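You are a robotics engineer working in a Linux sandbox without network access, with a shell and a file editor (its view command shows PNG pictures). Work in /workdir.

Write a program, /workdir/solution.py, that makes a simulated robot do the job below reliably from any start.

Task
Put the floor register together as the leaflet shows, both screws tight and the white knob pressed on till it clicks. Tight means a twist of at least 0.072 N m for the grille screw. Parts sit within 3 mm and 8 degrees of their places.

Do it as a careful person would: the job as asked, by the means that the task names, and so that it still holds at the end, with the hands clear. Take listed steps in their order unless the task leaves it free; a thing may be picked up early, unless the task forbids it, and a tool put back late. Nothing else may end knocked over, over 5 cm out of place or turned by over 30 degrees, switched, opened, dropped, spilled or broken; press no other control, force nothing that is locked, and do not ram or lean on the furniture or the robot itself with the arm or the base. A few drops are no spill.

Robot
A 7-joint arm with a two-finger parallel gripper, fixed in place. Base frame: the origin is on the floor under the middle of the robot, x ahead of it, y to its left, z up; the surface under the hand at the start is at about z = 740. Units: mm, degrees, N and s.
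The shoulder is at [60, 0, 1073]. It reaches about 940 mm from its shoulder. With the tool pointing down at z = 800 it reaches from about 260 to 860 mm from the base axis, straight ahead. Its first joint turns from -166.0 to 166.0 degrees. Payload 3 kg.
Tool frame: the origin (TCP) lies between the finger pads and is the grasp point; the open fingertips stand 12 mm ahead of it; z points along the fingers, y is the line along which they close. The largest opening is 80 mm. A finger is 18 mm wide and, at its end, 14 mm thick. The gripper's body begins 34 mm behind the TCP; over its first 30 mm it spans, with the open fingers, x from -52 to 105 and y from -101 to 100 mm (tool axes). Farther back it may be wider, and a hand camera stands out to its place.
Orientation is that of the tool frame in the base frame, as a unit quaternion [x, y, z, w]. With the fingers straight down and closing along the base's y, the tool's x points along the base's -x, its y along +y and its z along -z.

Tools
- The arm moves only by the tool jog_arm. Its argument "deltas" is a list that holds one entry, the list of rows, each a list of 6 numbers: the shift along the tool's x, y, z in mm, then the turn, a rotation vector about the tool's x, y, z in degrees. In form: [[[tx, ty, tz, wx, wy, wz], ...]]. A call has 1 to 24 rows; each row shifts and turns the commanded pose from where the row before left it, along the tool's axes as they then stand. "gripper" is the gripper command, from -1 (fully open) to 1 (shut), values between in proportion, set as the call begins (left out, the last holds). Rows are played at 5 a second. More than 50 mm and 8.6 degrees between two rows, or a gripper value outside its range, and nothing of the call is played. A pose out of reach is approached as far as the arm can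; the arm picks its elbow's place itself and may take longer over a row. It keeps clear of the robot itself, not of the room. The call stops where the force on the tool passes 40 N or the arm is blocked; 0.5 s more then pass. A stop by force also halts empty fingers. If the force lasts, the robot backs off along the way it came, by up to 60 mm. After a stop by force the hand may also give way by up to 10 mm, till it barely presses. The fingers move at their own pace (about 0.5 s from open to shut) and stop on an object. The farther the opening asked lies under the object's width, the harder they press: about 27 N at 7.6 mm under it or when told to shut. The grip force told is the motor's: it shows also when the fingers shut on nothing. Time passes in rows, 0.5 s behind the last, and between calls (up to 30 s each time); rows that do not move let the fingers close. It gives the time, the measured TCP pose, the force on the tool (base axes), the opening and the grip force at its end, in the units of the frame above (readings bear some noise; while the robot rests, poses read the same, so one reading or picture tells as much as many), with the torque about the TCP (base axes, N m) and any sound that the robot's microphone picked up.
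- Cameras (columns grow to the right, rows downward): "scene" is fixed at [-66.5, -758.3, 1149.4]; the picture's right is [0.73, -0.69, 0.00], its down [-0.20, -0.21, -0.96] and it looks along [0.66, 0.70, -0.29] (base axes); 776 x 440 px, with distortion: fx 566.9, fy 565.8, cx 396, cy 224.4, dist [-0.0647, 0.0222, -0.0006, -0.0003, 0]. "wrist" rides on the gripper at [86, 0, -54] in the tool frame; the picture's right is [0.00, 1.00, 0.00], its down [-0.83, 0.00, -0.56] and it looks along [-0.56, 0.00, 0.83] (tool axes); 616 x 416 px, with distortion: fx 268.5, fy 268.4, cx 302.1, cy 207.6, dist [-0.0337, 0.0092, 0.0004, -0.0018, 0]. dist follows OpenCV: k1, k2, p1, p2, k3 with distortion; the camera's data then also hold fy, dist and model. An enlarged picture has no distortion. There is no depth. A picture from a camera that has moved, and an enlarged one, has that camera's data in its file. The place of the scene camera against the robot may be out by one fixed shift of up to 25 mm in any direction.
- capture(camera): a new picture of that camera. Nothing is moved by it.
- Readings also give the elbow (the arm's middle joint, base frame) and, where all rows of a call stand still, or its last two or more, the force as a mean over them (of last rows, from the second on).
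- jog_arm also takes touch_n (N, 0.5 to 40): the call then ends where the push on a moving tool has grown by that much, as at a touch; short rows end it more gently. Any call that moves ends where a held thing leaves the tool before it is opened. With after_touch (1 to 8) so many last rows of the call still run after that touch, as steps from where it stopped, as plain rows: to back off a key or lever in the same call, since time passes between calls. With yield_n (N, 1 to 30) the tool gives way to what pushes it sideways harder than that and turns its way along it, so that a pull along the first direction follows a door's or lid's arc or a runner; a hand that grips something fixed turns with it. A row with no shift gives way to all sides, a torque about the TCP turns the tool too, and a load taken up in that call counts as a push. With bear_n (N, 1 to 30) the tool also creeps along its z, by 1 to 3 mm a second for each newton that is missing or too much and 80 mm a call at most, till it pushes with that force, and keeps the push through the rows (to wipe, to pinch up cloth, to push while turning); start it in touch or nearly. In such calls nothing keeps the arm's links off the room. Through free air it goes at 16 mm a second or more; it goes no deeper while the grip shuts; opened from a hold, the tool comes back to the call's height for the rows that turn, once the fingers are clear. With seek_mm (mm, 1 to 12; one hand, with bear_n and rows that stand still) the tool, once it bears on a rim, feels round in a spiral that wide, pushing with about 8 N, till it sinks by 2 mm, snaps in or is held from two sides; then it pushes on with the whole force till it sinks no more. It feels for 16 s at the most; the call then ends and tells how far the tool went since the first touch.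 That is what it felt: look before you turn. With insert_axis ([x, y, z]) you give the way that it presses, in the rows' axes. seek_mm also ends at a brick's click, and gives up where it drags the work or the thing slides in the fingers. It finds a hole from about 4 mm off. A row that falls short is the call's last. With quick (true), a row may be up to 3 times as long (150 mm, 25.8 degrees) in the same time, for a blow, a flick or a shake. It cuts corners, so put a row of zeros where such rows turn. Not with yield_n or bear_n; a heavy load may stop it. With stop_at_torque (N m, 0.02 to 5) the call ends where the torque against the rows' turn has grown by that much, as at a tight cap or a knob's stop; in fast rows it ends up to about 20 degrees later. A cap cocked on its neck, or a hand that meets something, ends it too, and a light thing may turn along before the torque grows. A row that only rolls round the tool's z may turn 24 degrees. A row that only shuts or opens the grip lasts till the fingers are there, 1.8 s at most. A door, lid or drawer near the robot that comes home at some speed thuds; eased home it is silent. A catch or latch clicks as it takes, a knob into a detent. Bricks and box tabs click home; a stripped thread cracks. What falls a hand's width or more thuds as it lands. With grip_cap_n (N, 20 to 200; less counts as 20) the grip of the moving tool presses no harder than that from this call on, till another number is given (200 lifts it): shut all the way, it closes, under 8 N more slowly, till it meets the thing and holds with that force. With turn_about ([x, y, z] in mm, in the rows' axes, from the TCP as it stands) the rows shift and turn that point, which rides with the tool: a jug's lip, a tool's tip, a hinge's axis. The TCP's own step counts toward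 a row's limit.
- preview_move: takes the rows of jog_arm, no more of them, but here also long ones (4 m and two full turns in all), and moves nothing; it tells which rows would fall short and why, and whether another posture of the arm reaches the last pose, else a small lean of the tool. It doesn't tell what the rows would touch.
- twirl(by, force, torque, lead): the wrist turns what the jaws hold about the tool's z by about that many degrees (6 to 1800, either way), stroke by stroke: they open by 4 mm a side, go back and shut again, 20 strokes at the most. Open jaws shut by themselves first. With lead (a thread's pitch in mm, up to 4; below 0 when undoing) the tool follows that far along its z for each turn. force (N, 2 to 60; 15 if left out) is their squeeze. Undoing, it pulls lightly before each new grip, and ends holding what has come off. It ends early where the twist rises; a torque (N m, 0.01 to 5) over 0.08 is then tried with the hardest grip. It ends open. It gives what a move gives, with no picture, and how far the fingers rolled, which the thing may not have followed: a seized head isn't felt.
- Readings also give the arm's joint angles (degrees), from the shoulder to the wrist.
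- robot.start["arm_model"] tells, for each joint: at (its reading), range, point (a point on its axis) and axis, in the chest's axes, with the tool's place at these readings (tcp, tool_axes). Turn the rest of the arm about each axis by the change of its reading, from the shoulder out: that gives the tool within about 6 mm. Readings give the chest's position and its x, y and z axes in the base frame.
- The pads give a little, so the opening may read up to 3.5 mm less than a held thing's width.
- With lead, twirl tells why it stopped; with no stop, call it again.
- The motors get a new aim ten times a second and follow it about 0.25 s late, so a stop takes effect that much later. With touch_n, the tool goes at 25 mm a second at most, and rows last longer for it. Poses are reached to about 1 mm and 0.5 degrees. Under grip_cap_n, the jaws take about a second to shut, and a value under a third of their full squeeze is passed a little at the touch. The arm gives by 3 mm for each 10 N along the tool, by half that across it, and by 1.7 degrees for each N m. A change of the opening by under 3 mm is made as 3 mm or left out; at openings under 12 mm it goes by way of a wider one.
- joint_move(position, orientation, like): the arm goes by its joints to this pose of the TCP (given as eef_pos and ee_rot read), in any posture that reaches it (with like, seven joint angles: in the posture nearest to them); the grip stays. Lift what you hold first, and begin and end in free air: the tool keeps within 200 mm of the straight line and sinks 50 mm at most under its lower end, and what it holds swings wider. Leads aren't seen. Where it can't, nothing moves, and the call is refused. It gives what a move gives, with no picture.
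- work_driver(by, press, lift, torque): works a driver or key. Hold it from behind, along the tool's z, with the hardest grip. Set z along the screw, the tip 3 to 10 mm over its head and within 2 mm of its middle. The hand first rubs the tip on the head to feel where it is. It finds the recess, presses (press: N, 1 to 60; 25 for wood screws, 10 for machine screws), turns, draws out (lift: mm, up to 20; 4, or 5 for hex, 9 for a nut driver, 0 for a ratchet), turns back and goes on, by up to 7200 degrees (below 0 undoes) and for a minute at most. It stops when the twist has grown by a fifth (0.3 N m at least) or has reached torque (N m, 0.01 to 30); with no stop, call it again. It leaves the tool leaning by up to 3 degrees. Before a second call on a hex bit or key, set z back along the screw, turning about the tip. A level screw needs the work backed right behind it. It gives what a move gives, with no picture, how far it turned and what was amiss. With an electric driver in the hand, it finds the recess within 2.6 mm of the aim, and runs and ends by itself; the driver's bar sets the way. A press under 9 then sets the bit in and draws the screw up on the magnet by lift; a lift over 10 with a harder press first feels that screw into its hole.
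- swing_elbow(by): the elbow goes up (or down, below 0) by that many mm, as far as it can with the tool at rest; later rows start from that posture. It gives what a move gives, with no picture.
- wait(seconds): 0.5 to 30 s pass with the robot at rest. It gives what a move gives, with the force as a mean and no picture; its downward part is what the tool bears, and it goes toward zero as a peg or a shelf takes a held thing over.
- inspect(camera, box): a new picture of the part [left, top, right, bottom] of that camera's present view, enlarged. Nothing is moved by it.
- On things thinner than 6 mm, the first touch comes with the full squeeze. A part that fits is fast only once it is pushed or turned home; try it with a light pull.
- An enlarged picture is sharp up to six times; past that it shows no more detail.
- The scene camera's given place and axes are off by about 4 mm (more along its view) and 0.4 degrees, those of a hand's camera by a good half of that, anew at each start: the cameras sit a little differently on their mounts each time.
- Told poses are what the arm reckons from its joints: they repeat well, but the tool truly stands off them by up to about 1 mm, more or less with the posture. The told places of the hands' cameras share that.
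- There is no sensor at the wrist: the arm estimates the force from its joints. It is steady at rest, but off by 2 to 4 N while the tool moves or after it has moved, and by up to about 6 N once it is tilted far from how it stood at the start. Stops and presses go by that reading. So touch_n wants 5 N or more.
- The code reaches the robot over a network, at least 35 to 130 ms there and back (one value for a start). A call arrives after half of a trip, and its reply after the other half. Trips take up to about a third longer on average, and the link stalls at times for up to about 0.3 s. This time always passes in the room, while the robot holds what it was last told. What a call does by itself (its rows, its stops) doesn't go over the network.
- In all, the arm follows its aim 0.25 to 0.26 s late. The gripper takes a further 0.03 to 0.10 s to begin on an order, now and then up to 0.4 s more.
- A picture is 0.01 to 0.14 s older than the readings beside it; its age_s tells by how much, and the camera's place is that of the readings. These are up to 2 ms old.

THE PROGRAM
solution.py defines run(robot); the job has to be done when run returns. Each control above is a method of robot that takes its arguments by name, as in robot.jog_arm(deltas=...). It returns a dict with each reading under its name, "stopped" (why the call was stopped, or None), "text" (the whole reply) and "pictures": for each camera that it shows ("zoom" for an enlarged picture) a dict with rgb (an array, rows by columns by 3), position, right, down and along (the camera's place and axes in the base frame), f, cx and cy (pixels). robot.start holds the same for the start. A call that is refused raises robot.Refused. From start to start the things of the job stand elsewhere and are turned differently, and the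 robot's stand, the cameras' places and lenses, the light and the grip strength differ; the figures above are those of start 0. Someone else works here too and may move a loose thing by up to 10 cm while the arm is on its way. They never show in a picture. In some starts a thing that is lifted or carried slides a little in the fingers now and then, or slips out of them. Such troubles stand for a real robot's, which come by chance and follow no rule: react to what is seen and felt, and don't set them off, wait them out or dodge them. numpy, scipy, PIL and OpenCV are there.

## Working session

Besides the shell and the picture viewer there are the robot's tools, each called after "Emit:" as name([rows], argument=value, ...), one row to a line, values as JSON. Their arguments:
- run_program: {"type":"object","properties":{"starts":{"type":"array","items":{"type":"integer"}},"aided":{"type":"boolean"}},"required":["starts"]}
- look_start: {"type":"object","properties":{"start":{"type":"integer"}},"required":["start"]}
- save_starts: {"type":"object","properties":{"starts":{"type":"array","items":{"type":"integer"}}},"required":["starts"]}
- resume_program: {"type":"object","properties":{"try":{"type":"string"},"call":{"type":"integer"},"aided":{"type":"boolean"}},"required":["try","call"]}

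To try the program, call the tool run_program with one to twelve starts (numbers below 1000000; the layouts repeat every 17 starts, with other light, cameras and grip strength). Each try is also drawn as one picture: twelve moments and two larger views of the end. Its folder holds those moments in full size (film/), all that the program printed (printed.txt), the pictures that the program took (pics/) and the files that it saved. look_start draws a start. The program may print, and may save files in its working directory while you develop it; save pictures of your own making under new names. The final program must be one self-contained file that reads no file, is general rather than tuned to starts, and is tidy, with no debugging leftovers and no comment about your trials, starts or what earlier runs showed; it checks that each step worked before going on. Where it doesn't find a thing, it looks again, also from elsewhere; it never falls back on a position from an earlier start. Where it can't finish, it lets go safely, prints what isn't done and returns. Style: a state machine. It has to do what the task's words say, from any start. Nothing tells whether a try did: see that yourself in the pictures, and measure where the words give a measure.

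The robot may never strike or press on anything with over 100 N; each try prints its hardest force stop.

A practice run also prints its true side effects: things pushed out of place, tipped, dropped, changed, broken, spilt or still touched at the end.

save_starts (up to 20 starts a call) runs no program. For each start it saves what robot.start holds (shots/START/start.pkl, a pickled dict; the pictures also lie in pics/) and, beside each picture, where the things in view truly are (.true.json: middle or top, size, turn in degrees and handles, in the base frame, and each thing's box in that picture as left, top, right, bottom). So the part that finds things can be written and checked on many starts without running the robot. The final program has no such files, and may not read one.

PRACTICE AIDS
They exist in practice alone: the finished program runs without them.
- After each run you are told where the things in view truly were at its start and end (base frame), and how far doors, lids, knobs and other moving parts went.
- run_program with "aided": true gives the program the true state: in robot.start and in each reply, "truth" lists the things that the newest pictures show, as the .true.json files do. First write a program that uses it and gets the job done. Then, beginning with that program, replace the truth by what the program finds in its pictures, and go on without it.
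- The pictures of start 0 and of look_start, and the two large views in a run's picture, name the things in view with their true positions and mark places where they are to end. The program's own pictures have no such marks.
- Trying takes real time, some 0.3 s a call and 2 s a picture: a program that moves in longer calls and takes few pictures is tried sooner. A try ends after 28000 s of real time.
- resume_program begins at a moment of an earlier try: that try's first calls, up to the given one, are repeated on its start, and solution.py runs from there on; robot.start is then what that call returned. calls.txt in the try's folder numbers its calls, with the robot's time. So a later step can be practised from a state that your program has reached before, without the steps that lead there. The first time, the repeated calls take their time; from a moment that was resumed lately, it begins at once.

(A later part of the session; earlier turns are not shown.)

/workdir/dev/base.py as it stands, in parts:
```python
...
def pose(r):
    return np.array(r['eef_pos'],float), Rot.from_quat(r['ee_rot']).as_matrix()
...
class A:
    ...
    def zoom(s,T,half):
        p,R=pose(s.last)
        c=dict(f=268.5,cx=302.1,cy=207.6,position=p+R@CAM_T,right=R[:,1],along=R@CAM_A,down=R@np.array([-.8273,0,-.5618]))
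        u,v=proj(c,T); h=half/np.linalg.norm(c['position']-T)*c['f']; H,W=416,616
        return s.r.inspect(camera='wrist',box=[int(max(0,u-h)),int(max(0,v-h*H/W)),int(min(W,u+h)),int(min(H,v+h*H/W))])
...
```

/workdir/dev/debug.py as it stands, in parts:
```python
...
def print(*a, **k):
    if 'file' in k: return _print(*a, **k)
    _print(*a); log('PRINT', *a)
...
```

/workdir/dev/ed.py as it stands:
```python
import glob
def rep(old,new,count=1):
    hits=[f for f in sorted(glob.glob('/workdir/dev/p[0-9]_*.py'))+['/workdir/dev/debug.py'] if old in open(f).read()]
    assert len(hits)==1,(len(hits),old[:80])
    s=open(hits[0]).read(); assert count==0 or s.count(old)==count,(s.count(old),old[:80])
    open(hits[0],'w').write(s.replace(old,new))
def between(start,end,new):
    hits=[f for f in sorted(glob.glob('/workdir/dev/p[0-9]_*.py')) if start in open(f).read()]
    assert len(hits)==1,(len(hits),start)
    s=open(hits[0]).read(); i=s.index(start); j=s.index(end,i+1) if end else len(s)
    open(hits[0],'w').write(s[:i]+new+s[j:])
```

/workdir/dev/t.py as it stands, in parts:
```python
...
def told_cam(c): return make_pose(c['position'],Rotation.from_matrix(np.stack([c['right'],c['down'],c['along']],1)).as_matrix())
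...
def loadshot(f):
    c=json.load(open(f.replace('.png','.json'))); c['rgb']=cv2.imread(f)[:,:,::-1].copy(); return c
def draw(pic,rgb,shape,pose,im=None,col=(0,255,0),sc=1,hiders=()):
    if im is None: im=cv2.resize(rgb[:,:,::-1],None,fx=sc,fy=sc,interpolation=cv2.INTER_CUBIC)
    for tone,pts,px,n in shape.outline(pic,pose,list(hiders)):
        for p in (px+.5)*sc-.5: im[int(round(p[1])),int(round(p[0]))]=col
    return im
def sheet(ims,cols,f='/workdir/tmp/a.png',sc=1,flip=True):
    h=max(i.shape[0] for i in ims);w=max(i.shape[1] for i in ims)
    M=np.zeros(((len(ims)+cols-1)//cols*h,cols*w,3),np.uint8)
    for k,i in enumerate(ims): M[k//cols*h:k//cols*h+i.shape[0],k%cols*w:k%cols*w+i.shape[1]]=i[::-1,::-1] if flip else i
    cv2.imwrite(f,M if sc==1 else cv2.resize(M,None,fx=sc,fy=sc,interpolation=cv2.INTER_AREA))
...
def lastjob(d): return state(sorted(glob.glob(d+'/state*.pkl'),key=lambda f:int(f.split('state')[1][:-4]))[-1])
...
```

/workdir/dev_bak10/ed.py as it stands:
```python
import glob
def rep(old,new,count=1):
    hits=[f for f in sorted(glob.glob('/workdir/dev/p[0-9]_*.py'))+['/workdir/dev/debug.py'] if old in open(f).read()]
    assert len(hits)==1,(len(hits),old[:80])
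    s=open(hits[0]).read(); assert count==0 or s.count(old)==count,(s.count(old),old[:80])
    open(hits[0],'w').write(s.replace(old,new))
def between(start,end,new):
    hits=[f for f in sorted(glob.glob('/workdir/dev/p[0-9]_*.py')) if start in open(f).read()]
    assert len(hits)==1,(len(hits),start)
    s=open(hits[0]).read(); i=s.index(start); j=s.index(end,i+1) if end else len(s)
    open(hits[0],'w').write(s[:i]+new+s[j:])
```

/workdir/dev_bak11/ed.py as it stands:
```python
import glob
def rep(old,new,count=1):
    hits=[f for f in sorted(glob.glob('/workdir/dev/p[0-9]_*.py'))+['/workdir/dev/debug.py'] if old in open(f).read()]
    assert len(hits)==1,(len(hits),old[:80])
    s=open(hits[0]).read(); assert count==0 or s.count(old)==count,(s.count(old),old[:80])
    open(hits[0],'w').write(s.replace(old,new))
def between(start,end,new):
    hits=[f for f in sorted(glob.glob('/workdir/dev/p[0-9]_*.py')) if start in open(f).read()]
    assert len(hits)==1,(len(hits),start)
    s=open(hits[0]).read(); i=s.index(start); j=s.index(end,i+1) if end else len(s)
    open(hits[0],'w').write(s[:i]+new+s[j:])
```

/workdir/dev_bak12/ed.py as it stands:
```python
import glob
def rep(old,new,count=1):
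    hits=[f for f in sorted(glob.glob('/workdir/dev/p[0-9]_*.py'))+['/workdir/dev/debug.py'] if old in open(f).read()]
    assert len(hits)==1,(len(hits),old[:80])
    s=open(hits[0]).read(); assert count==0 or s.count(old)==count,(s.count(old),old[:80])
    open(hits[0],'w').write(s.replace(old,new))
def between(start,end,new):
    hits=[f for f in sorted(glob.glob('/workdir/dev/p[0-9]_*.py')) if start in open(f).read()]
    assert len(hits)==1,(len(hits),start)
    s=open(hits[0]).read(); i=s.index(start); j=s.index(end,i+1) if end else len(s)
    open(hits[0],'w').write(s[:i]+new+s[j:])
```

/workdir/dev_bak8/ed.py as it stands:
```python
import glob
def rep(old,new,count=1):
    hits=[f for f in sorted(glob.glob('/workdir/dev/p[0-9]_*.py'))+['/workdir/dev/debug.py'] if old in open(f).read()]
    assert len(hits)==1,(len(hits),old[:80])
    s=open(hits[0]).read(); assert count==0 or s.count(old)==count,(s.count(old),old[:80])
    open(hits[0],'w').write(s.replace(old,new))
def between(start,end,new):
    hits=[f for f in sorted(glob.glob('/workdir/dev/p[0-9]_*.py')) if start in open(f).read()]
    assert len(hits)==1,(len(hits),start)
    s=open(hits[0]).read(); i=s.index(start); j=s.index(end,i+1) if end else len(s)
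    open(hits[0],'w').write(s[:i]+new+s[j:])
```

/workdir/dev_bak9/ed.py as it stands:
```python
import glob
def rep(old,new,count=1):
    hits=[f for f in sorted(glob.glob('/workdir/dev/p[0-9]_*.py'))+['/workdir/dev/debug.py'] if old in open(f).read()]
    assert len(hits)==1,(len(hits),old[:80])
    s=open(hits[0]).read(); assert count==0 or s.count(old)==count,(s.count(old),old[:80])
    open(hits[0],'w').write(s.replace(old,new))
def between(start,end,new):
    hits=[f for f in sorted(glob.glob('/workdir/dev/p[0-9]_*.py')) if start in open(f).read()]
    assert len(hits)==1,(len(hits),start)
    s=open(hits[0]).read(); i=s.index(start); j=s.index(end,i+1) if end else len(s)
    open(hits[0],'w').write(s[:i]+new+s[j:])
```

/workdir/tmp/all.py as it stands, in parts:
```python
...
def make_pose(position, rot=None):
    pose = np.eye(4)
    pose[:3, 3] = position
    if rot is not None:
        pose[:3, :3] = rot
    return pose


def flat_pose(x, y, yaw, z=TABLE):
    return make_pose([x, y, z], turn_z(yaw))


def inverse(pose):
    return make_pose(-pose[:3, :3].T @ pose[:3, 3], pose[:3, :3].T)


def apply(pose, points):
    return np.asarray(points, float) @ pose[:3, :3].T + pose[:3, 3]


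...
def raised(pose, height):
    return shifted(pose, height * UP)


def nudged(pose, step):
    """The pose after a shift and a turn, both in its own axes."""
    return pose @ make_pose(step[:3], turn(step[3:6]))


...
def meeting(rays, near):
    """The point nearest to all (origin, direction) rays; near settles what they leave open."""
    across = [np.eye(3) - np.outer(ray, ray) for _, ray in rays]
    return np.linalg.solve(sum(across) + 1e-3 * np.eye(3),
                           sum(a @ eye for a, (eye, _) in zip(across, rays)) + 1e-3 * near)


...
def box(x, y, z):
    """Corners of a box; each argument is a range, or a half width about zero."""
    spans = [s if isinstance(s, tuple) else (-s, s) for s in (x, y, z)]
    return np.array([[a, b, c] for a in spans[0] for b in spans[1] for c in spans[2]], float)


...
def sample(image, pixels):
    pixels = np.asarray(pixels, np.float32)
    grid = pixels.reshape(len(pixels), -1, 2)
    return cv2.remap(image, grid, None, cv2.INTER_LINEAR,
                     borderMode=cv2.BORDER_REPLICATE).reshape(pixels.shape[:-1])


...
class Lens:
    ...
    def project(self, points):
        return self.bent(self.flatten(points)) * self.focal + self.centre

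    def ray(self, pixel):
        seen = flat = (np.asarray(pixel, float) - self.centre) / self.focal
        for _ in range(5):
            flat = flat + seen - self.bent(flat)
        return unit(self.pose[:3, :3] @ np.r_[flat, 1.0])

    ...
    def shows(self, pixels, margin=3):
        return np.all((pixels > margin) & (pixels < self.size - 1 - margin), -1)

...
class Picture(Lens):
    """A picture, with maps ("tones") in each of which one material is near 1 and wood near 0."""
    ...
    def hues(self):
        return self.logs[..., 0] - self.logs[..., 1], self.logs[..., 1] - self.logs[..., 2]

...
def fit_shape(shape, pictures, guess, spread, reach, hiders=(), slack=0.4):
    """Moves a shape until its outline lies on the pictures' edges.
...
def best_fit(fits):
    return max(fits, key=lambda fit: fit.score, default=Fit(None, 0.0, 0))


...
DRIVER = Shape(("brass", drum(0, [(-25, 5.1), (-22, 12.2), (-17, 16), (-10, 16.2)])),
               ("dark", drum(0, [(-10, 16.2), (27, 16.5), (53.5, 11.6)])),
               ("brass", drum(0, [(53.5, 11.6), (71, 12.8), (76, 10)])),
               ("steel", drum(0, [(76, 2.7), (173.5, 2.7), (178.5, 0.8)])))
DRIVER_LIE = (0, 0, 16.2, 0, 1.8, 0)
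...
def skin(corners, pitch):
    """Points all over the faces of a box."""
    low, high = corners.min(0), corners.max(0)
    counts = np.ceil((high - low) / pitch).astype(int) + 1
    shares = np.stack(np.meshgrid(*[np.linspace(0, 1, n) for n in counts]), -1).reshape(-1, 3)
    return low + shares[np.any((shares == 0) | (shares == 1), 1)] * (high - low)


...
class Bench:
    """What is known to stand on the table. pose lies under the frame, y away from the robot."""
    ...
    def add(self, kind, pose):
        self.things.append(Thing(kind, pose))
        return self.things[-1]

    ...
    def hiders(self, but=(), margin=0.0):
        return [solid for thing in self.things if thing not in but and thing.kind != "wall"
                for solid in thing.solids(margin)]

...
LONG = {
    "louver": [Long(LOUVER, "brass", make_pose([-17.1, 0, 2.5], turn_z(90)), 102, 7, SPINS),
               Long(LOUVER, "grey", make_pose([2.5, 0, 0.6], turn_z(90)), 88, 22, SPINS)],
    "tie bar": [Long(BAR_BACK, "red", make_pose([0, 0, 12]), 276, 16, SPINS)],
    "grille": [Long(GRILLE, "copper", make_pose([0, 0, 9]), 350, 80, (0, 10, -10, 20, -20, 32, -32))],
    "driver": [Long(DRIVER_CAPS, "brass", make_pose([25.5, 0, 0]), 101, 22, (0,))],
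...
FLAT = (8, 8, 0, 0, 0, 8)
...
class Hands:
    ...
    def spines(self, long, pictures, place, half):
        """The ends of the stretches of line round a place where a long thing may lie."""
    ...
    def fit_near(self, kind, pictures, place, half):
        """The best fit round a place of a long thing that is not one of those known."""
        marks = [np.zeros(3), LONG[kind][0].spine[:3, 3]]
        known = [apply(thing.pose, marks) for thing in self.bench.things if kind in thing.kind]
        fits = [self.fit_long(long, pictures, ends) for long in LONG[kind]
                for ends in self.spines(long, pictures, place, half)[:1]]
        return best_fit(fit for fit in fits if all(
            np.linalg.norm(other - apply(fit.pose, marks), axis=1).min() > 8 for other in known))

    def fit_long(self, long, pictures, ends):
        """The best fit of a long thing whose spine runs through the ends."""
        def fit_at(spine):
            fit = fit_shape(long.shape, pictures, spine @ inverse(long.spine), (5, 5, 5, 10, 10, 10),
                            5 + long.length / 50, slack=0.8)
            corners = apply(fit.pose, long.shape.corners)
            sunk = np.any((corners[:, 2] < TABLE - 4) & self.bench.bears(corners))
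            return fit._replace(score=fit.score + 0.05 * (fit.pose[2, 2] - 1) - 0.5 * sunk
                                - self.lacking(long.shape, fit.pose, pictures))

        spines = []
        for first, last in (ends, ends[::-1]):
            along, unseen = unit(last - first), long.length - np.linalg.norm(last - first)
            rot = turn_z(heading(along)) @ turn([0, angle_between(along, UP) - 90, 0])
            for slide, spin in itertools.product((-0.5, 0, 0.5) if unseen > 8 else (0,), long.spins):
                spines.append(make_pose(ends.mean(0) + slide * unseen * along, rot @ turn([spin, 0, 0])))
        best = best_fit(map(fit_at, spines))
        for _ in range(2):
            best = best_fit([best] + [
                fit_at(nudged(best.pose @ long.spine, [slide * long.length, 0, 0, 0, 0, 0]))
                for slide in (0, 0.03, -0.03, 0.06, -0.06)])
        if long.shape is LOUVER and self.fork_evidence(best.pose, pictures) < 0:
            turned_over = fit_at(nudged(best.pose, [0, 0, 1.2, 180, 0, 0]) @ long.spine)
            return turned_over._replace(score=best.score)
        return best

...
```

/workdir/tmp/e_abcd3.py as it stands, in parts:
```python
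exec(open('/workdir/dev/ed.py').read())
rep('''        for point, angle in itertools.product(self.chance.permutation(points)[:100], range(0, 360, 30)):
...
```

View /workdir/tmp/a.png

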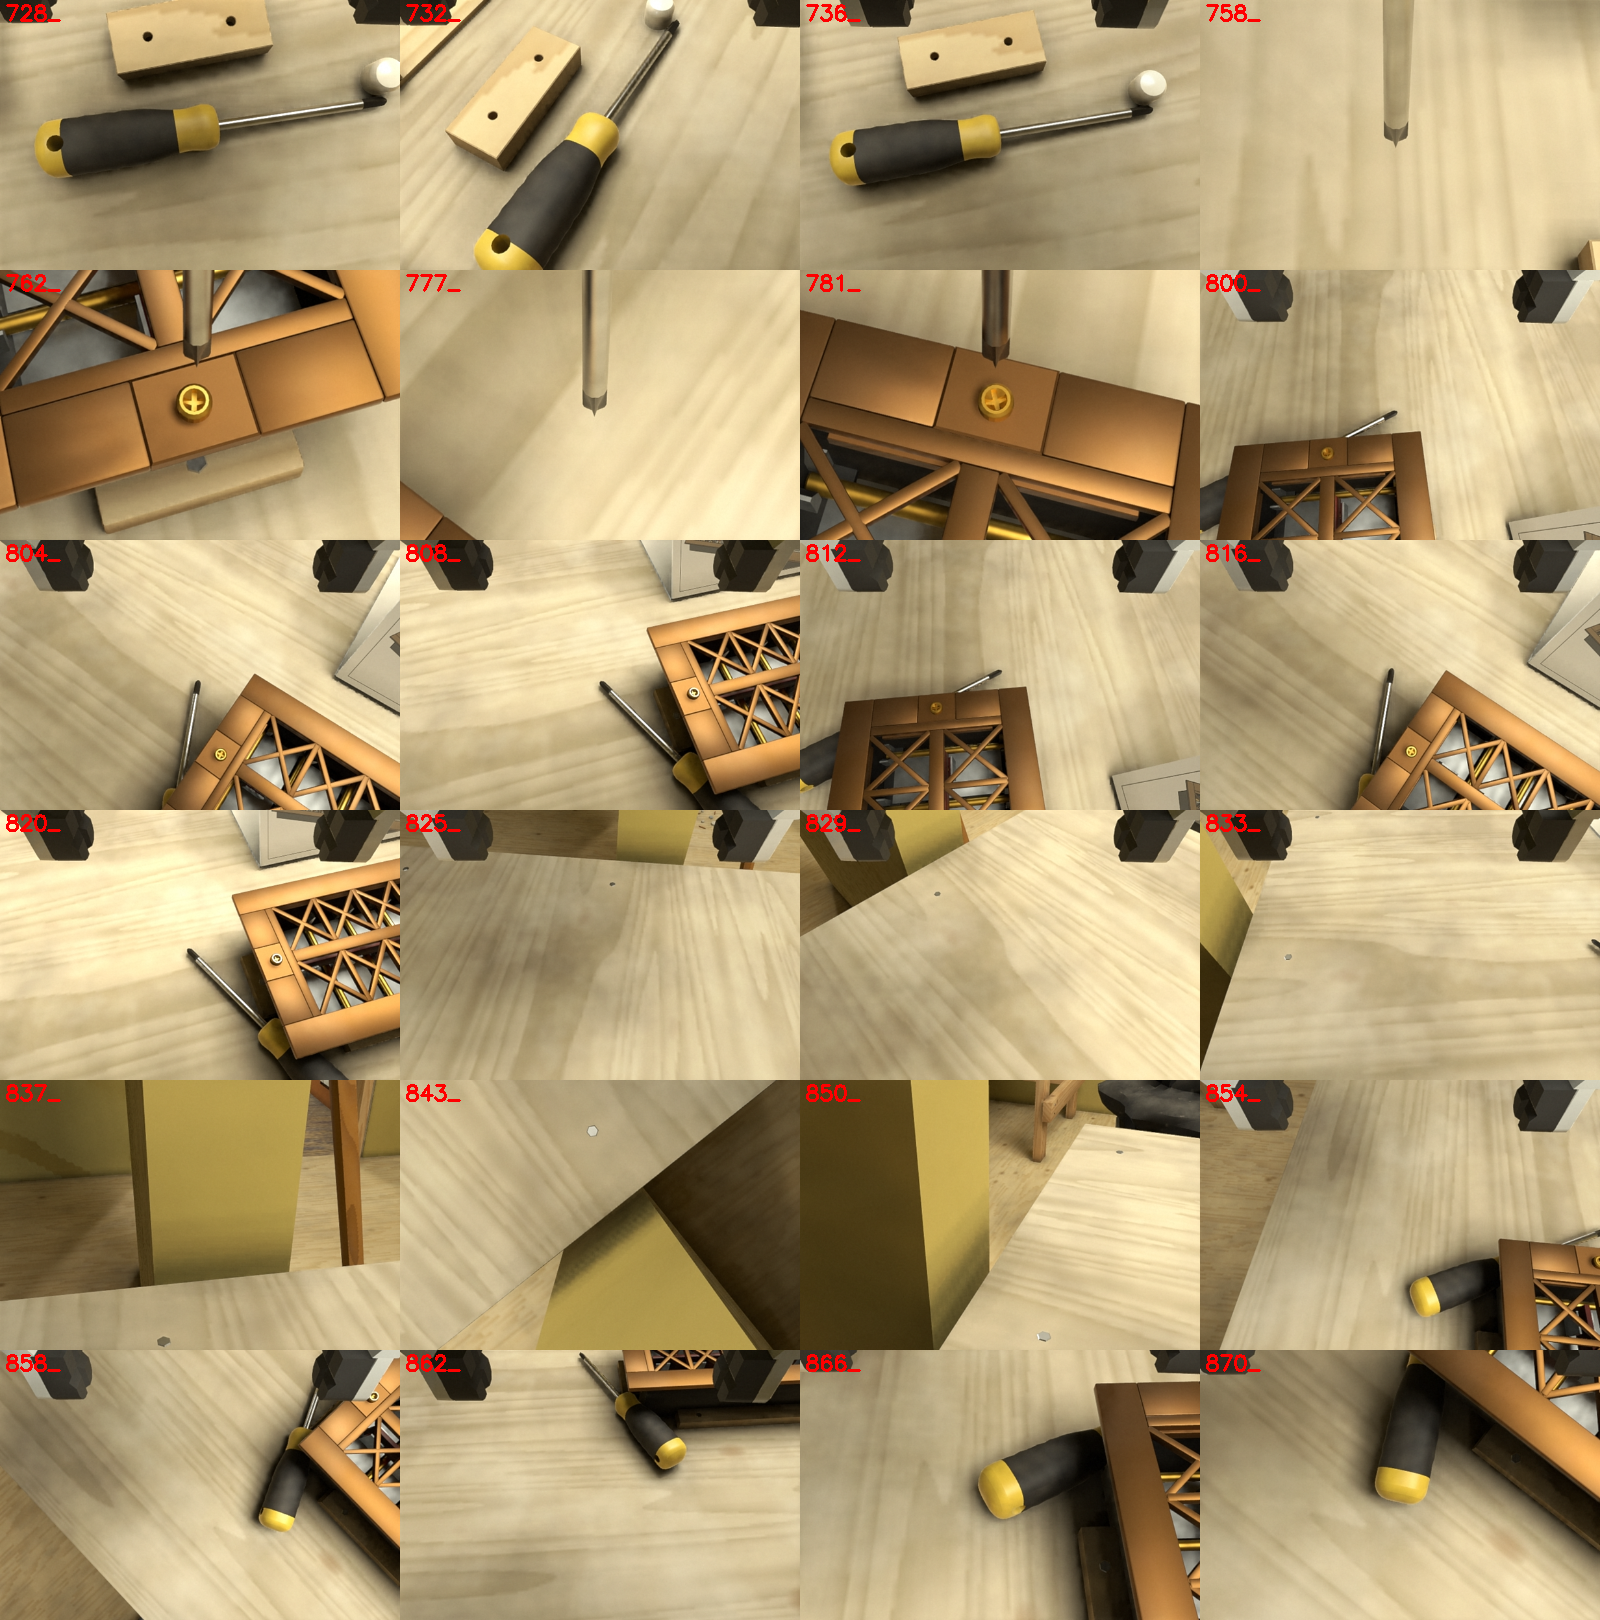

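```bash
cd /workdir && sed -n 1,382p dev/p1_vision.py
```

```text
# ---------------------------------------------------------------- seeing

def box(x, y, z):
    """Corners of a box; each argument is a range, or a half width about zero."""
    spans = [s if isinstance(s, tuple) else (-s, s) for s in (x, y, z)]
    return np.array([[a, b, c] for a in spans[0] for b in spans[1] for c in spans[2]], float)


def drum(axis, profile, middle=(0, 0, 0), sides=24):
    """Corners of a round convex solid along an axis (0 to 2), from (place, radius) pairs."""
    angles = np.linspace(0, 2 * np.pi, sides, endpoint=False)
    rings = [np.stack([np.full(sides, float(at)), r * np.cos(angles), r * np.sin(angles)], 1)
             for at, r in profile]
    return np.roll(np.concatenate(rings), axis, 1) + middle


def box_gaps(corners, points):
    """How far points lie from a box; below zero inside it."""
    beyond = np.abs(points - corners.mean(0)) - np.ptp(corners, axis=0) / 2
    return np.linalg.norm(np.maximum(beyond, 0), axis=-1) + np.minimum(beyond.max(-1), 0)


def sample(image, pixels):
    pixels = np.asarray(pixels, np.float32)
    grid = pixels.reshape(len(pixels), -1, 2)
    return cv2.remap(image, grid, None, cv2.INTER_LINEAR,
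                     borderMode=cv2.BORDER_REPLICATE).reshape(pixels.shape[:-1])


def depth_in(polygon, pixels):
    """How far pixels lie inside a convex polygon; below zero outside."""
    sides = unit(np.roll(polygon, -1, 0) - polygon)
    away = pixels[:, None] - polygon
    return (sides[:, 0] * away[..., 1] - sides[:, 1] * away[..., 0]).min(1)


class Lens:
    """A camera at a pose whose axes are right, down and along."""

    def __init__(self, shot, pose):
        self.pose = pose
        self.focal = np.array([shot["f"], shot.get("fy", shot["f"])], float)
        self.centre = np.array([shot["cx"], shot["cy"]], float) - 0.5
        self.bend = np.array(shot.get("dist", np.zeros(5)), float)
        self.size = np.array(shot["rgb"].shape[1::-1])

    @property
    def eye(self):
        return self.pose[:3, 3]

    def bent(self, flat):
        k1, k2, p1, p2, k3 = self.bend
        x, y = flat[..., 0], flat[..., 1]
        r2 = np.minimum(x * x + y * y, 4.0)
        swell = 1 + r2 * (k1 + r2 * (k2 + r2 * k3))
        return np.stack([x * swell + 2 * p1 * x * y + p2 * (r2 + 2 * x * x),
                         y * swell + 2 * p2 * x * y + p1 * (r2 + 2 * y * y)], -1)

    def flatten(self, points):
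        local = apply(inverse(self.pose), points)
        return local[..., :2] / np.maximum(local[..., 2:], 1.0)

    def project(self, points):
        return self.bent(self.flatten(points)) * self.focal + self.centre

    def ray(self, pixel):
        seen = flat = (np.asarray(pixel, float) - self.centre) / self.focal
        for _ in range(5):
            flat = flat + seen - self.bent(flat)
        return unit(self.pose[:3, :3] @ np.r_[flat, 1.0])

    def on_level(self, pixel, z):
        ray = self.ray(pixel)
        return self.eye + ray * (z - self.eye[2]) / ray[2]

    def shows(self, pixels, margin=3):
        return np.all((pixels > margin) & (pixels < self.size - 1 - margin), -1)

    def pixels_per_mm(self, point):
        return self.focal[0] / max(apply(inverse(self.pose), point)[2], 20.0)


class Picture(Lens):
    """A picture, with maps ("tones") in each of which one material is near 1 and wood near 0."""

    # Weights of the red-to-green and green-to-blue hues, and the lowest level.
    TONES = {"copper": (4.0, 0.0, -0.2), "red": (1.8, -1.3, -0.2), "brass": (-2.2, 2.0, -0.2),
             "pale": (-1.5, -4.5, -0.5)}

    def __init__(self, shot, pose, tint=(0.0, 0.0), hiders=()):
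        super().__init__(shot, pose)
        self.logs = np.log(cv2.GaussianBlur(shot["rgb"].astype(np.float32), (0, 0), 0.7) + 6)
        self.tint = tint
        self.hiders = list(hiders)
        self.tones = {}

    def hues(self):
        return self.logs[..., 0] - self.logs[..., 1], self.logs[..., 1] - self.logs[..., 2]

    def tone(self, name):
        if name not in self.tones:
            if name in ("dark", "steel"):
                light = np.exp(self.logs).mean(2)
                level = np.clip(1.2 * (1 - light / np.percentile(light, 80)), -0.4, 1.2)
            elif name == "black":
                level = self.tone("dark") - np.clip(self.tone("dark"), 0, 1) * np.clip(
                    cv2.GaussianBlur(self.tone("copper"), (0, 0), 1), 0, 1)
            elif name == "grey":
                level = self.tone("pale") + 0.8 * np.clip(self.tone("dark"), 0, 0.6)
            elif name == "dot":
                lines = [np.ones((1, 9)), np.ones((9, 1)), np.eye(7), np.eye(7)[::-1]]
                level = np.min([cv2.morphologyEx(self.tone("dark"), cv2.MORPH_TOPHAT, line.astype(np.uint8))
                                for line in lines], 0)
            elif name == "shade":
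                level = -1.2 * self.logs.mean(2)
            elif name == "lit red":
                red, green = np.exp(self.logs[..., 0]), np.exp(self.logs[..., 1])
                level = 1.2 * np.log(np.clip(3 * (red - green), 0, red) + 10)
            elif name == "white":
                level = 2.2 * (self.logs[..., 2] - np.percentile(self.logs[..., 2], 65))
            else:
                *weights, lowest = self.TONES[name]
                level = np.clip(sum(weight * (hue - base) for weight, hue, base
                                    in zip(weights, self.hues(), self.tint)), lowest, 1.2)
                if name == "pale":
                    level = np.minimum(level, np.maximum(2 * (0.75 - self.tone("dark")), -0.1))
            self.tones[name] = level.astype(np.float32)
        return self.tones[name]

    def speck(self, tone, point, reach, areas):
        """The middle pixel of the patch of a tone, of such an area, that is nearest the point."""
        scale = self.pixels_per_mm(point)
        patches = cv2.GaussianBlur(self.tone(tone), (0, 0), 0.4 * scale) * self.free_mask([]) > 0.7
        _, _, stats, middles = cv2.connectedComponentsWithStats(patches.astype(np.uint8))
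        found = [(np.linalg.norm(middle - self.project(point)) / scale, tuple(middle))
                 for middle, area in zip(middles[1:], stats[1:, cv2.CC_STAT_AREA] / scale ** 2)
                 if areas[0] < area < areas[1]]
        return np.array(min(found)[1]) if found and min(found)[0] < reach else None

    def hull(self, points):
        flat = self.flatten(points)
        order = cv2.convexHull(flat.astype(np.float32), returnPoints=False)[:, 0]
        return flat[order], order

    def hidden(self, points, solids, margin):
        """Which points fall within so many pixels of the solids' images."""
        flat = self.flatten(points)
        hidden = np.zeros(len(flat), bool)
        for solid in solids:
            hidden |= depth_in(self.hull(solid)[0], flat) > -margin / self.focal[0]
        return hidden

    def free_mask(self, hiders):
        mask = np.ones(self.size[::-1], np.float32)
        for solid in self.hiders + list(hiders):
            ring = solid[self.hull(solid)[1]]
            corners = self.project(np.linspace(ring, np.roll(ring, -1, 0), 6, axis=1))
            cv2.fillPoly(mask, [np.clip(corners, -9000, 9000).reshape(-1, 2).astype(np.int32)], 0.0)
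        return mask


class Shape:
    """A part as convex solids, each with its tone (None where a solid only hides others)."""

    def __init__(self, *solids, sharp=None):
        self.solids = solids
        self.sharp = sharp
        self.corners = np.concatenate([corners for _, corners in solids])
        self.middle = (self.corners.min(0) + self.corners.max(0)) / 2

    def placed(self, pose):
        return [apply(pose, corners) for _, corners in self.solids]

    def outline(self, picture, pose, hiders):
        """Per tone: points of the visible outline (part's axes), their pixels and normals."""
        placed = self.placed(pose)
        for index, (tone, corners) in enumerate(self.solids):
            if tone is None:
                continue
            ring = corners[picture.hull(placed[index])[1]]
            ring = np.r_[ring, ring[:1]]
            lengths = np.linalg.norm(np.diff(picture.flatten(apply(pose, ring)), axis=0), axis=1)
            run = np.r_[0, np.cumsum(np.minimum(lengths * picture.focal[0], 1500))]
            marks = np.arange(1.0, run[-1] - 0.3, max(3.0, run[-1] / 400))
            if len(marks) < 4:
                continue
            points, ahead = (np.stack([np.interp(at, run, ring[:, k]) for k in range(3)], 1)
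                             for at in (marks, marks + 0.2))
            world = apply(pose, points)
            pixels = picture.project(world)
            along = unit(picture.project(apply(pose, ahead)) - pixels)
            keep = picture.shows(pixels) & ~picture.hidden(world, picture.hiders + hiders, 3)
            keep &= ~picture.hidden(world, placed[:index] + placed[index + 1:], 1)
            if self.sharp:
                keep &= self.sharp(points)
            if keep.any():
                yield tone, points[keep], pixels[keep], along[keep, ::-1] * [1, -1]


def find_edges(tone, pixels, normals, reach, blur):
    """Along each normal: where the tone falls most, and by how much."""
    pitch = max(0.5, blur / 2)
    span = int(math.ceil(reach / pitch))
    steps = np.arange(-span - 4, span + 5) * pitch
    levels = sample(tone, pixels[:, None] + steps[:, None] * normals[:, None])
    falls = (levels[:, 1:-5] + levels[:, 2:-4] - levels[:, 4:-2] - levels[:, 5:-1]) / 2
    steps = steps[3:-3]
    best = 1 + np.argmax((falls * (1 - 0.4 * (steps / steps[-1]) ** 2))[:, 1:-1], 1)
    before, peak, after = (falls[np.arange(len(falls)), best + k] for k in (-1, 0, 1))
    nudge = np.clip((after - before) / np.maximum(2 * (2 * peak - before - after), 1e-6), -1, 1)
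    return steps[best] + nudge * pitch, peak


class Fit(NamedTuple):
    pose: np.ndarray
    score: float
    count: int


def fit_shape(shape, pictures, guess, spread, reach, hiders=(), slack=0.4):
    """Moves a shape until its outline lies on the pictures' edges.

    spread tells how far each of the six coordinates may be off the guess (0: not at all), reach
    how far the edges are sought. The score is the share of the outline that meets an edge.
    """
    spread = np.array(spread, float)
    free = np.flatnonzero(spread)
    step = np.zeros(6)
    met = np.zeros(0)
    for share in (1, 1, 0.6, 0.4, 0.25, 0.15, 0, 0):
        pose = nudged(guess, step)
        probes = [nudged(guess, step + 0.01 * np.eye(6)[k]) for k in free]
        rows = []
        for picture in pictures:
            scale = picture.pixels_per_mm(apply(pose, shape.middle))
            close = max(1.0, slack * scale)
            near = max(2 * close, share * reach * scale)
            for tone, points, pixels, normals in shape.outline(picture, pose, list(hiders)):
                gaps, falls = find_edges(picture.tone(tone), pixels, normals, near,
                                         max(near / 6, min(close, 2.0)))
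                slopes = [((picture.project(apply(probe, points)) - pixels) * normals).sum(1) * 100
                          for probe in probes]
                rows.append(np.column_stack([gaps / close, falls, np.full(len(gaps), near / close)]
                                            + [slope / close for slope in slopes]))
        if not rows:
            return Fit(guess, 0.0, 0)
        rows = np.concatenate(rows)
        gaps, falls, near, slopes = rows[:, 0], rows[:, 1], rows[:, 2], rows[:, 3:]
        trust = np.clip(falls / 0.3 - 0.2, 0, 1) * 200 / max(len(gaps), 50)
        change = np.zeros(len(free))
        for width in (0.6, 0.4, 0.25, 0.25):
            weights = trust / (1 + ((gaps - slopes @ change) / (near * width)) ** 2) ** 2
            stiff = spread[free] ** -2
            change = np.linalg.solve((slopes.T * weights) @ slopes + np.diag(stiff),
                                     slopes.T @ (weights * gaps) - stiff * step[free])
        step[free] += change
        met = (np.abs(gaps - slopes @ change) < 1) & (falls > 0.12)
    return Fit(nudged(guess, step), float(met.mean()), len(met))


def best_fit(fits):
    return max(fits, key=lambda fit: fit.score, default=Fit(None, 0.0, 0))


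def fit_by_sight_lines(shape, pictures, guess):
    """Shifts a small shape to where the lines of sight meet along which each picture shows it."""
    fits = [fit_shape(shape, [picture], guess, (4, 4, 4, 0, 0, 0), 6, slack=0.3) for picture in pictures]
    rays = [(picture.eye, unit(apply(fit.pose, shape.middle) - picture.eye))
            for picture, fit in zip(pictures, fits)]
    middle = apply(guess, shape.middle)
    return Fit(shifted(guess, meeting(rays, middle) - middle), np.mean([fit.score for fit in fits]),
               sum(fit.count for fit in fits))


def filling(solid, pose, pictures):
    """How much of a solid's inside shows its tone: 1 for all of it."""
    tone, corners = solid
    core = apply(pose, corners.mean(0) + np.concatenate(
        [share * (corners - corners.mean(0)) for share in (0.1, 0.3, 0.5, 0.7)]))
    return np.mean([np.clip(sample(picture.tone(tone), picture.project(core)) / 0.7, 0, 1)
                    for picture in pictures])


def votes_for(pictures, tone, points, widest, hiders):
    """For each point: how many pictures show the tone there, in a patch no wider than widest."""
    middle, votes = points.mean(0), np.zeros(len(points), int)
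    for index, picture in enumerate(pictures):
        level = picture.tone(tone)
        size = int(widest * picture.pixels_per_mm(middle))
        level = level - np.maximum(cv2.morphologyEx(level, cv2.MORPH_OPEN, np.ones((size, size))), 0)
        toned = cv2.dilate(level, np.ones((3, 3))) * picture.free_mask(hiders) > 0.55
        running = np.flatnonzero(votes >= index - 1)
        pixels = picture.project(points[running])
        shown = picture.shows(pixels)
        columns, rows = np.rint(pixels[shown]).astype(int).T
        votes[running[shown]] += toned[rows, columns]
    return votes


def line_through(points, radius, length, chance):
    """The ends of the stretch of line that most points lie near, and which points these are."""
    first, second = points[chance.integers(len(points), size=(2, 400))][:, :, None]
    away, along = points - (first + second) / 2, unit(second - first + 0.1)
    near = (np.linalg.norm(np.cross(away, along), axis=-1) < radius) & (
        np.abs((away * along).sum(-1)) < 0.6 * length)
    near = near[near.sum(1).argmax()]
    middle = points[near].mean(0)
    along = np.linalg.svd(points[near] - middle, full_matrices=False)[2][0]
    return middle + np.outer(np.percentile((points[near] - middle) @ along, (1, 99)), along), near


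def outline_contrast(shape, pictures, spots, rot):
    """For each spot: how much darker a shape of flat polygons is just inside than just outside."""
    pairs = []
    for _, corners in shape.solids:
        edge = np.concatenate(np.linspace(corners, np.roll(corners, -1, 0), 4)[:-1])
        inward = 8 * unit(corners.mean(0) - edge)
        pairs.append(np.stack([edge + inward, edge - inward], 1))
    points = spots[:, None, None] + np.concatenate(pairs) @ rot.T
    total, count = 0.0, 20.0
    for picture in pictures:
        pixels = picture.project(points)
        seen = np.all((sample(picture.free_mask([]), pixels) > 0.99) & picture.shows(pixels), -1)
        shades = sample(cv2.GaussianBlur(picture.tone("shade"), (0, 0), 1.5), pixels)
        total = total + (np.clip(shades[..., 0] - shades[..., 1], -0.4, 0.4) * seen).sum(1)
        count = count + seen.sum(1)
    return total / count


class Plan:
    """Pictures laid flat on a level rectangle: area is a pose, half its half sizes."""

    def __init__(self, pictures, area, half, pitch, hiders=()):
        self.pictures, self.area, self.pitch = pictures, area, pitch
        axes = [np.arange(-h, h + pitch / 2, pitch) for h in half]
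        self.grid = apply(area, np.stack(np.meshgrid(*axes, [0.0]), -1)[:, :, 0])
        self.pixels = [picture.project(self.grid) for picture in pictures]
        self.weights = np.array([
            (sample(picture.free_mask(hiders), pixels) > 0.99) * picture.shows(pixels, 1)
            * unit(picture.eye - self.grid)[..., 2] ** 4 * picture.pixels_per_mm(area[:3, 3])
            for picture, pixels in zip(pictures, self.pixels)])
        self.seen = self.weights.max(0) > 0

    def lay(self, images):
        layers = np.array([sample(image, pixels) for image, pixels in zip(images, self.pixels)])
        return np.take_along_axis(layers, self.weights.argmax(0)[None], 0)[0] * self.seen

    def stencil(self, solids, yaw, band):
        """A kernel: the mean inside the solids less that in a band round them."""
        flats = [(corners @ turn_z(yaw).T)[:, :2] / self.pitch for corners in solids]
        half = (np.abs(np.concatenate(flats)).max(0) + band / self.pitch).astype(int) + 2
        inside = np.zeros(2 * half[::-1] + 1, np.uint8)
        for flat in flats:
            cv2.fillConvexPoly(inside, cv2.convexHull(((flat + half) * 8).astype(np.int32)), 1, shift=3)
        gap = cv2.distanceTransform(1 - inside, cv2.DIST_L2, 3) * self.pitch
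        around = (gap > self.pitch) & (gap <= self.pitch + band)
        return (inside / inside.sum() - around / around.sum()).astype(np.float32)

    def search(self, shape, yaws, band, apart, most, least):
        """The best matches of a shape lying flat, as (pose of the level, score)."""
        names = sorted({tone for tone, _ in shape.solids if tone})
        tones = {name: np.clip(self.lay([p.tone(name) for p in self.pictures]), -0.3, 1)
                 for name in names}
        best = np.full(self.seen.shape, -1.0, np.float32)
        best_yaw = np.zeros(self.seen.shape)
        for yaw in yaws:
            score = np.min([
                cv2.filter2D(tones[name], -1, borderType=cv2.BORDER_CONSTANT, kernel=self.stencil(
                    [corners for tone, corners in shape.solids if tone == name], yaw, band))
                for name in names], 0)
            best_yaw[score > best] = yaw
            best = np.maximum(best, score)
        matches = []
        while len(matches) < most and best.max() > least:
            row, column = np.unravel_index(best.argmax(), best.shape)
            pose = flat_pose(*self.grid[row, column, :2], yaw_of(self.area) + best_yaw[row, column])
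            matches.append((pose, float(best[row, column])))
            cv2.ellipse(best, (int(column), int(row)), (np.ones(2) * apart / self.pitch).astype(int),
                        best_yaw[row, column], 0, 360, -1.0, -1)
        return matches
```

```bash
cd /workdir && sed -n 234,311p dev/p3_arm.py; ls -d runs/0[56]*_start{220,203,186} 2>/dev/null; ls runs/075_start254/pics | grep png | sort -n | awk -F_ '$1>=850 && $1<2100 {printf "%s ", $1}' | cut -c1-1800
```

```text
class Bench:
    """What is known to stand on the table. pose lies under the frame, y away from the robot."""

    def __init__(self, pose):
        self.pose = pose
        self.things = [Thing("wall", pose)]

    def at(self, x, y, z=0.0):
        return apply(self.pose, [x, y, z])

    def bears(self, points):
        """Which points lie over the table."""
        return box_gaps(TABLE_TOP, apply(inverse(self.pose), points)) < 0

    def all(self, kind):
        return [thing for thing in self.things if thing.kind == kind]

    def add(self, kind, pose):
        self.things.append(Thing(kind, pose))
        return self.things[-1]

    def forget(self, *things):
        self.things = [thing for thing in self.things if thing not in things]

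    def hiders(self, but=(), margin=0.0):
        return [solid for thing in self.things if thing not in but and thing.kind != "wall"
                for solid in thing.solids(margin)]

    def hides(self, point, eye):
        """Whether the register or the leaflet stands in the line of sight to a point outside it."""
        sights = [thing.gaps(np.linspace(point, eye, 60)) for thing in self.things
                  if thing.kind in ("frame", "grille", "leaflet")]
        return any(gaps[0] > 0 and gaps.min() < min(gaps[0] - 1, 6) for gaps in sights)

    def level_under(self, point):
        """The height of the surface that a small thing at this point rests on."""
        level = TABLE
        for solid in self.hiders(self.all("screw")):
            outline = cv2.convexHull(solid[:, :2].astype(np.float32))[:, 0]
            if solid[:, 2].max() < point[2] - 1 and depth_in(outline, point[None, :2])[0] > -3:
                level = max(level, solid[:, 2].max())
        return level

    def room(self, hand, width, but=(), load=(), spare=0.0):
        """The free room round the hand and its load, 40 at most; spare lifts fingers and load."""
        local = hand_skin(2 * math.ceil(width / 2))
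        points = apply(hand, local)
        fingers = local[:, 2] > -15
        points[fingers, 2] += spare
        room = min(40.0, points[~fingers, 2].min() - TABLE)
        if len(load):
            points = np.r_[points, apply(hand, load) + spare * UP]
            room = min(room, points[:, 2].min() - TABLE)
        for thing in self.things:
            if thing not in but:
                corners = np.concatenate(thing.solids())
                low, high = corners.min(0) - max(room, 0), corners.max(0) + max(room, 0)
                near = points[np.all((points > low) & (points < high), 1)]
                if len(near):
                    room = min(room, thing.distance(near, hollow=True))
        return room

    def way_round(self, start, goal, margin):
        """The corners of a short way that keeps from over the register as far as it can."""
        ends = apply(inverse(self.pose), [start, goal])[:, :2]
        half = np.array([175, 69]) + margin
        posts = [[x, -half[1]] for x in (-half[0], half[0], *ends[:, 0])] + [half, half * [-1, 1]]

        def cost(corners):
            points = np.linspace(corners[:-1], corners[1:], 40)
            over = np.all(np.abs(points) < half - 1, -1).mean(0)
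            return np.linalg.norm(np.diff(corners, axis=0), axis=1) @ (1 + 5 * over) + 20 * len(corners)

        corners = min((np.array([ends[0], *via, ends[1]]) for count in (0, 1, 2)
                       for via in itertools.permutations(posts, count)
                       if count < 2 or min(via[0][1], via[1][1]) < 0), key=cost)
        return np.array([self.at(x, y)[:2] for x, y in corners])
runs/052_start186
runs/053_start203
runs/060_start220
850 854 858 862 866 870 874 878 882 886 890 894 898 903 909 915 919 923 927 931 935 939 943 947 951 955 959 963 968 972 976 980 984 988 992 996 1000 1004 1008 1012 1018 1022 1026 1030 1035 1039 1045 1049 1053 1057 1061 1065 1069 1073 1077 1081 1085 1089 1093 1097 1101 1106 1110 1114 1118 1122 1126 1130 1134 1138 1142 1146 1150 1154 1158 1162 1166 1170 1174 1179 1183 1187 1191 1195 1199 1203 1209 1215 1219 1225 1231 1235 1240 1244 1248 1252 1256 1260 1264 1268 1272 1276 1280 1286 1290 1294 1298 1305 1309 1313 1317 1322 1326 1330 1334 1338 1342 1346 1350 1354 1358 1362 1366 1370 1374 1378 1382 1386 1390 1394 1398 1402 1406 1410 1429 1433 1437 1441 1445 1449 1453 1457 1461 1465 1469 1473 1477 1481 1485 1489 1493 1497 1502 1506 1510 1514 1518 1522 1526 1530 1534 1538 1542 1546 1550 1554 1558 1562 1566 1570 1575 1579 1583 1587 1593 1600 1604 1608 1612 1616 1622 1628 1633 1637 1641 1645 1649 1653 1659 1663 1667 1672 1676 1680 1688 1692 1696 1700 1704 1708 1712 1716 1720 1724 1728 1732 1736 1740 1744 1748 1752 1756 1760 1764 1768 1772 1776 1780 1784 1788 1792 1797 1801 1805 1809 1813 1817 1821 1825 1829 1833 1839 1845 1849 1853 1857 1861 1867 1873 1877 1881 1885 1889 1893 1898 1902 1906 1910 1914 1918 1922 1928 1932 1936 1940 1946 1950 1954 1958 1962 1967 1985 1989 1993 1997 2001 2006 2010 2045 2049 2053 2057 2061 2065 2087 2091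 2095 2099 
```

```bash
cd /workdir && cat > tmp/d254.py <<'EOF'
exec(open('/workdir/dev/t.py').read())
def job254():
    job=lastjob('runs/060_start220')
    F=flat_pose(545,200,-90)
    job.bench=Bench(F if F[:2,1]@F[:2,3]>0 else nudged(F,[0,0,0,0,0,180])); job.frame=F
    job.bench.add('frame',F); job.bench.add('grille',raised(F,50)); job.bench.add('knob',flat_pose(438,-196,0)); job.bench.add('block',flat_pose(490,-90,-90)); job.bench.add('stand',flat_pose(584,-152,-91))
    c=loadshot(sorted(glob.glob('runs/075_start254/pics/*wrist.png'))[1]); p=Picture(c,told_cam(c))
    wood=p.project(apply(job.bench.pose, skin(box(450, (-250, 100), 0), 15)))
    job.camera.tint=[float(np.median(sample(h, wood[p.shows(wood)]))) for h in p.hues()]
    return job
def pics254(job,*ns):
    P=[]
    for k in ns:
        f=glob.glob(f'runs/075_start254/pics/{k}_*.png')[0]; c=loadshot(f); cam=told_cam(c)
        eye=cam[:3,3]; P.append(Picture(c,cam,job.camera.tint)); P[-1].rgb=c['rgb']
    return P
if __name__=='__main__':
    job=job254(); print(job.camera.tint); B=inverse(job.bench.pose)
    for ns in ((800,804,808),(812,816,820),(854,858,862),(866,870,874)):
        P=pics254(job,*ns); mid=meeting([(p.eye,p.ray(p.size/2)) for p in P],np.array([400,0,750.]))
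        print(ns,apply(B,mid),[apply(B,e).round() for e in job.spines(LONG['driver'][0],P,mid,190 if ns[0]!=866 else 110)])
        f=job.fit_near('driver',P,mid,110); print(round(f.score,2),f.count,f.pose is not None and (apply(B,f.pose[:3,3]),(B@f.pose)[:3,0]))
    ims=[draw(p,p.rgb,DRIVER,f.pose) for p in P]; sheet(ims,3)
EOF
python3 tmp/d254.py
```

```text
[0.09360580146312714, 0.2506430745124817]
(800, 804, 808) [-222.67   56.39   18.57] []
0.0 0 False
(812, 816, 820) [-211.14   50.87   18.79] [array([[-170.,   -5.,   62.],
       [ -96.,   34.,   13.]])]
0.33 202 (array([-155.1 ,    6.06,   51.68]), array([ 0.67,  0.4 , -0.62]))
(854, 858, 862) [-210.69 -148.89   18.87] [array([[-136., -118.,    1.],
       [-137., -123.,   53.]]), array([[-169.,  -63.,   35.],
       [-181.,  -54.,    1.]])]
0.24 213 (array([-134.83, -120.79,   78.46]), array([-0.03,  0.06, -1.  ]))
(866, 870, 874) [-136.78 -120.42   25.5 ] [array([[-139., -118.,    0.],
       [-132., -122.,   52.]])]
0.22 333 (array([-127.81, -121.77,   72.7 ]), array([-0.17,  0.07, -0.98]))
```

View /workdir/tmp/a.png

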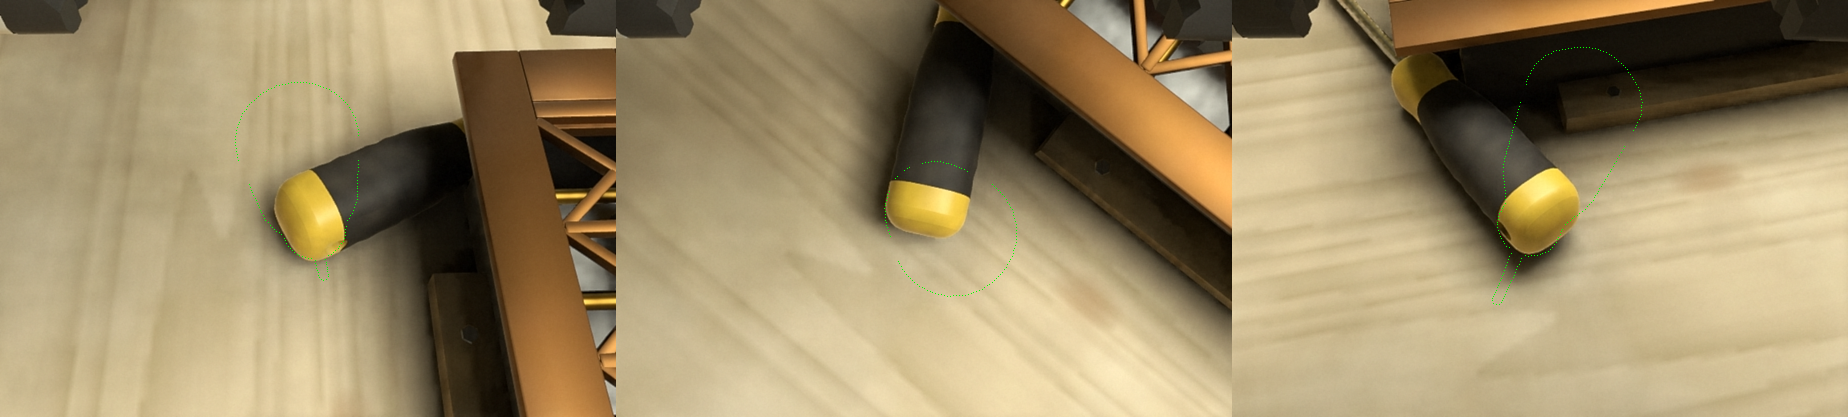

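```bash
cd /workdir && cat > tmp/e_drv.py <<'EOF'
exec(open('/workdir/dev/ed.py').read())
rep('''        fits = [self.fit_long(long, pictures, ends) for long in LONG[kind]
                for ends in self.spines(long, pictures, place, half)[:1]]
''','''        lines = [(long, ends) for long in LONG[kind] for ends in self.spines(long, pictures, place, half)[:1]]
        fits = [self.fit_long(long, pictures, ends) for long, ends in lines]
        if kind == "driver" and best_fit(fits).score < 0.45:
            fits += [self.fit_by_cap(pictures, ends.mean(0)) for _, ends in lines]
''')
rep('''    def fit_long(self, long, pictures, ends):
''','''    def fit_by_cap(self, pictures, cap):
        """The best fit of a driver on the table with a cap there; the grille may hide the other."""
        roofs = self.bench.hiders([thing for thing in self.bench.things if thing.kind != "grille"], 1)
        lying = [nudged(flat_pose(*cap[:2], yaw), DRIVER_LIE) @ make_pose([-along, 0, 0])
                 for along in (-17, 65) for yaw in range(0, 360, 12)]
        fits = (fit_shape(DRIVER, pictures, pose, FLAT, 8, roofs, 0.8) for pose in lying)
        return best_fit(fit for fit in fits if fit.count > 250)

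    def fit_long(self, long, pictures, ends):
''')
EOF
python3 tmp/e_drv.py; cat >> tmp/d254.py <<'EOF'
    fs=sorted(int(os.path.basename(f).split('_')[0]) for f in glob.glob('runs/075_start254/pics/*zoom.png')); fs=[f for f in fs if 800<=f<1400]
    for i in range(0,len(fs)-2,3):
        ns=fs[i:i+3]; P=pics254(job,*ns); mid=meeting([(p.eye,p.ray(p.size/2)) for p in P],np.array([400,0,750.]))
        if np.linalg.norm(P[1].eye-mid)>250: continue
        t=time.time(); f=job.fit_near('driver',P,mid,110); print(ns,apply(B,mid).round(),round(f.score,2),f.count,f.pose is not None and (apply(B,f.pose[:3,3]).round(),(B@f.pose)[:3,0]),round(time.time()-t,1))
EOF
python3 tmp/d254.py
```

```text
[0.09360580146312714, 0.2506430745124817]
(800, 804, 808) [-222.67   56.39   18.57] []
0.0 0 False
(812, 816, 820) [-211.14   50.87   18.79] [array([[-170.,   -5.,   62.],
       [ -96.,   34.,   13.]])]
0.33 202 (array([-155.1 ,    6.06,   51.68]), array([ 0.67,  0.4 , -0.62]))
(854, 858, 862) [-210.69 -148.89   18.87] [array([[-136., -118.,    1.],
       [-137., -123.,   53.]]), array([[-169.,  -63.,   35.],
       [-181.,  -54.,    1.]])]
0.34 459 (array([-141.96, -105.36,   15.7 ]), array([-0.44,  0.9 , -0.03]))
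(866, 870, 874) [-136.78 -120.42   25.5 ] [array([[-139., -118.,    0.],
       [-132., -122.,   52.]])]
0.37 483 (array([-144.16, -106.26,   15.69]), array([-0.42,  0.91, -0.03]))
[866, 870, 874] [-137. -120.   25.] 0.37 483 (array([-144., -106.,   16.]), array([-0.42,  0.91, -0.03])) 5.9
[903, 909, 915] [-572.  -80.   18.] 0.0 0 False 0.1
[931, 935, 939] [  6. -67.  16.] 0.17 323 (array([-25., -63.,  16.]), array([ 0.98,  0.21, -0.03])) 5.3
[943, 947, 951] [ 45. -73.  26.] 0.28 300 (array([ 12., -65.,  18.]), array([-0.99, -0.08, -0.09])) 5.3
[955, 959, 963] [-128. -119.   23.] 0.38 478 (array([-144., -106.,   16.]), array([-0.43,  0.9 , -0.03])) 6.2
[1053, 1057, 1061] [-139. -117.   26.] 0.38 448 (array([-144., -106.,   16.]), array([-0.44,  0.9 , -0.03])) 6.1
[1077, 1081, 1085] [-136. -149.  205.] 0.0 0 False 0.1
[1114, 1118, 1122] [ -53. -116.   46.] 0.37 352 (array([-144., -107.,   16.]), array([-0.43,  0.9 , -0.03])) 5.8
[1138, 1142, 1146] [ -89. -121.  129.] 0.0 0 False 0.1
[1199, 1203, 1209] [-494.   49.   80.] 0.16 228 (array([-571.,  101.,  116.]), array([-0.2 , -0.71, -0.68])) 5.8
[1231, 1235, 1240] [ 163. -278.  484.] 0.0 0 False 0.2
[1334, 1338, 1342] [ -66. -150.  242.] 0.0 0 False 0.1
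[1358, 1362, 1366] [-137. -122.   80.] 0.4 500 (array([-142., -106.,   16.]), array([-0.44,  0.9 , -0.03])) 6.3
```

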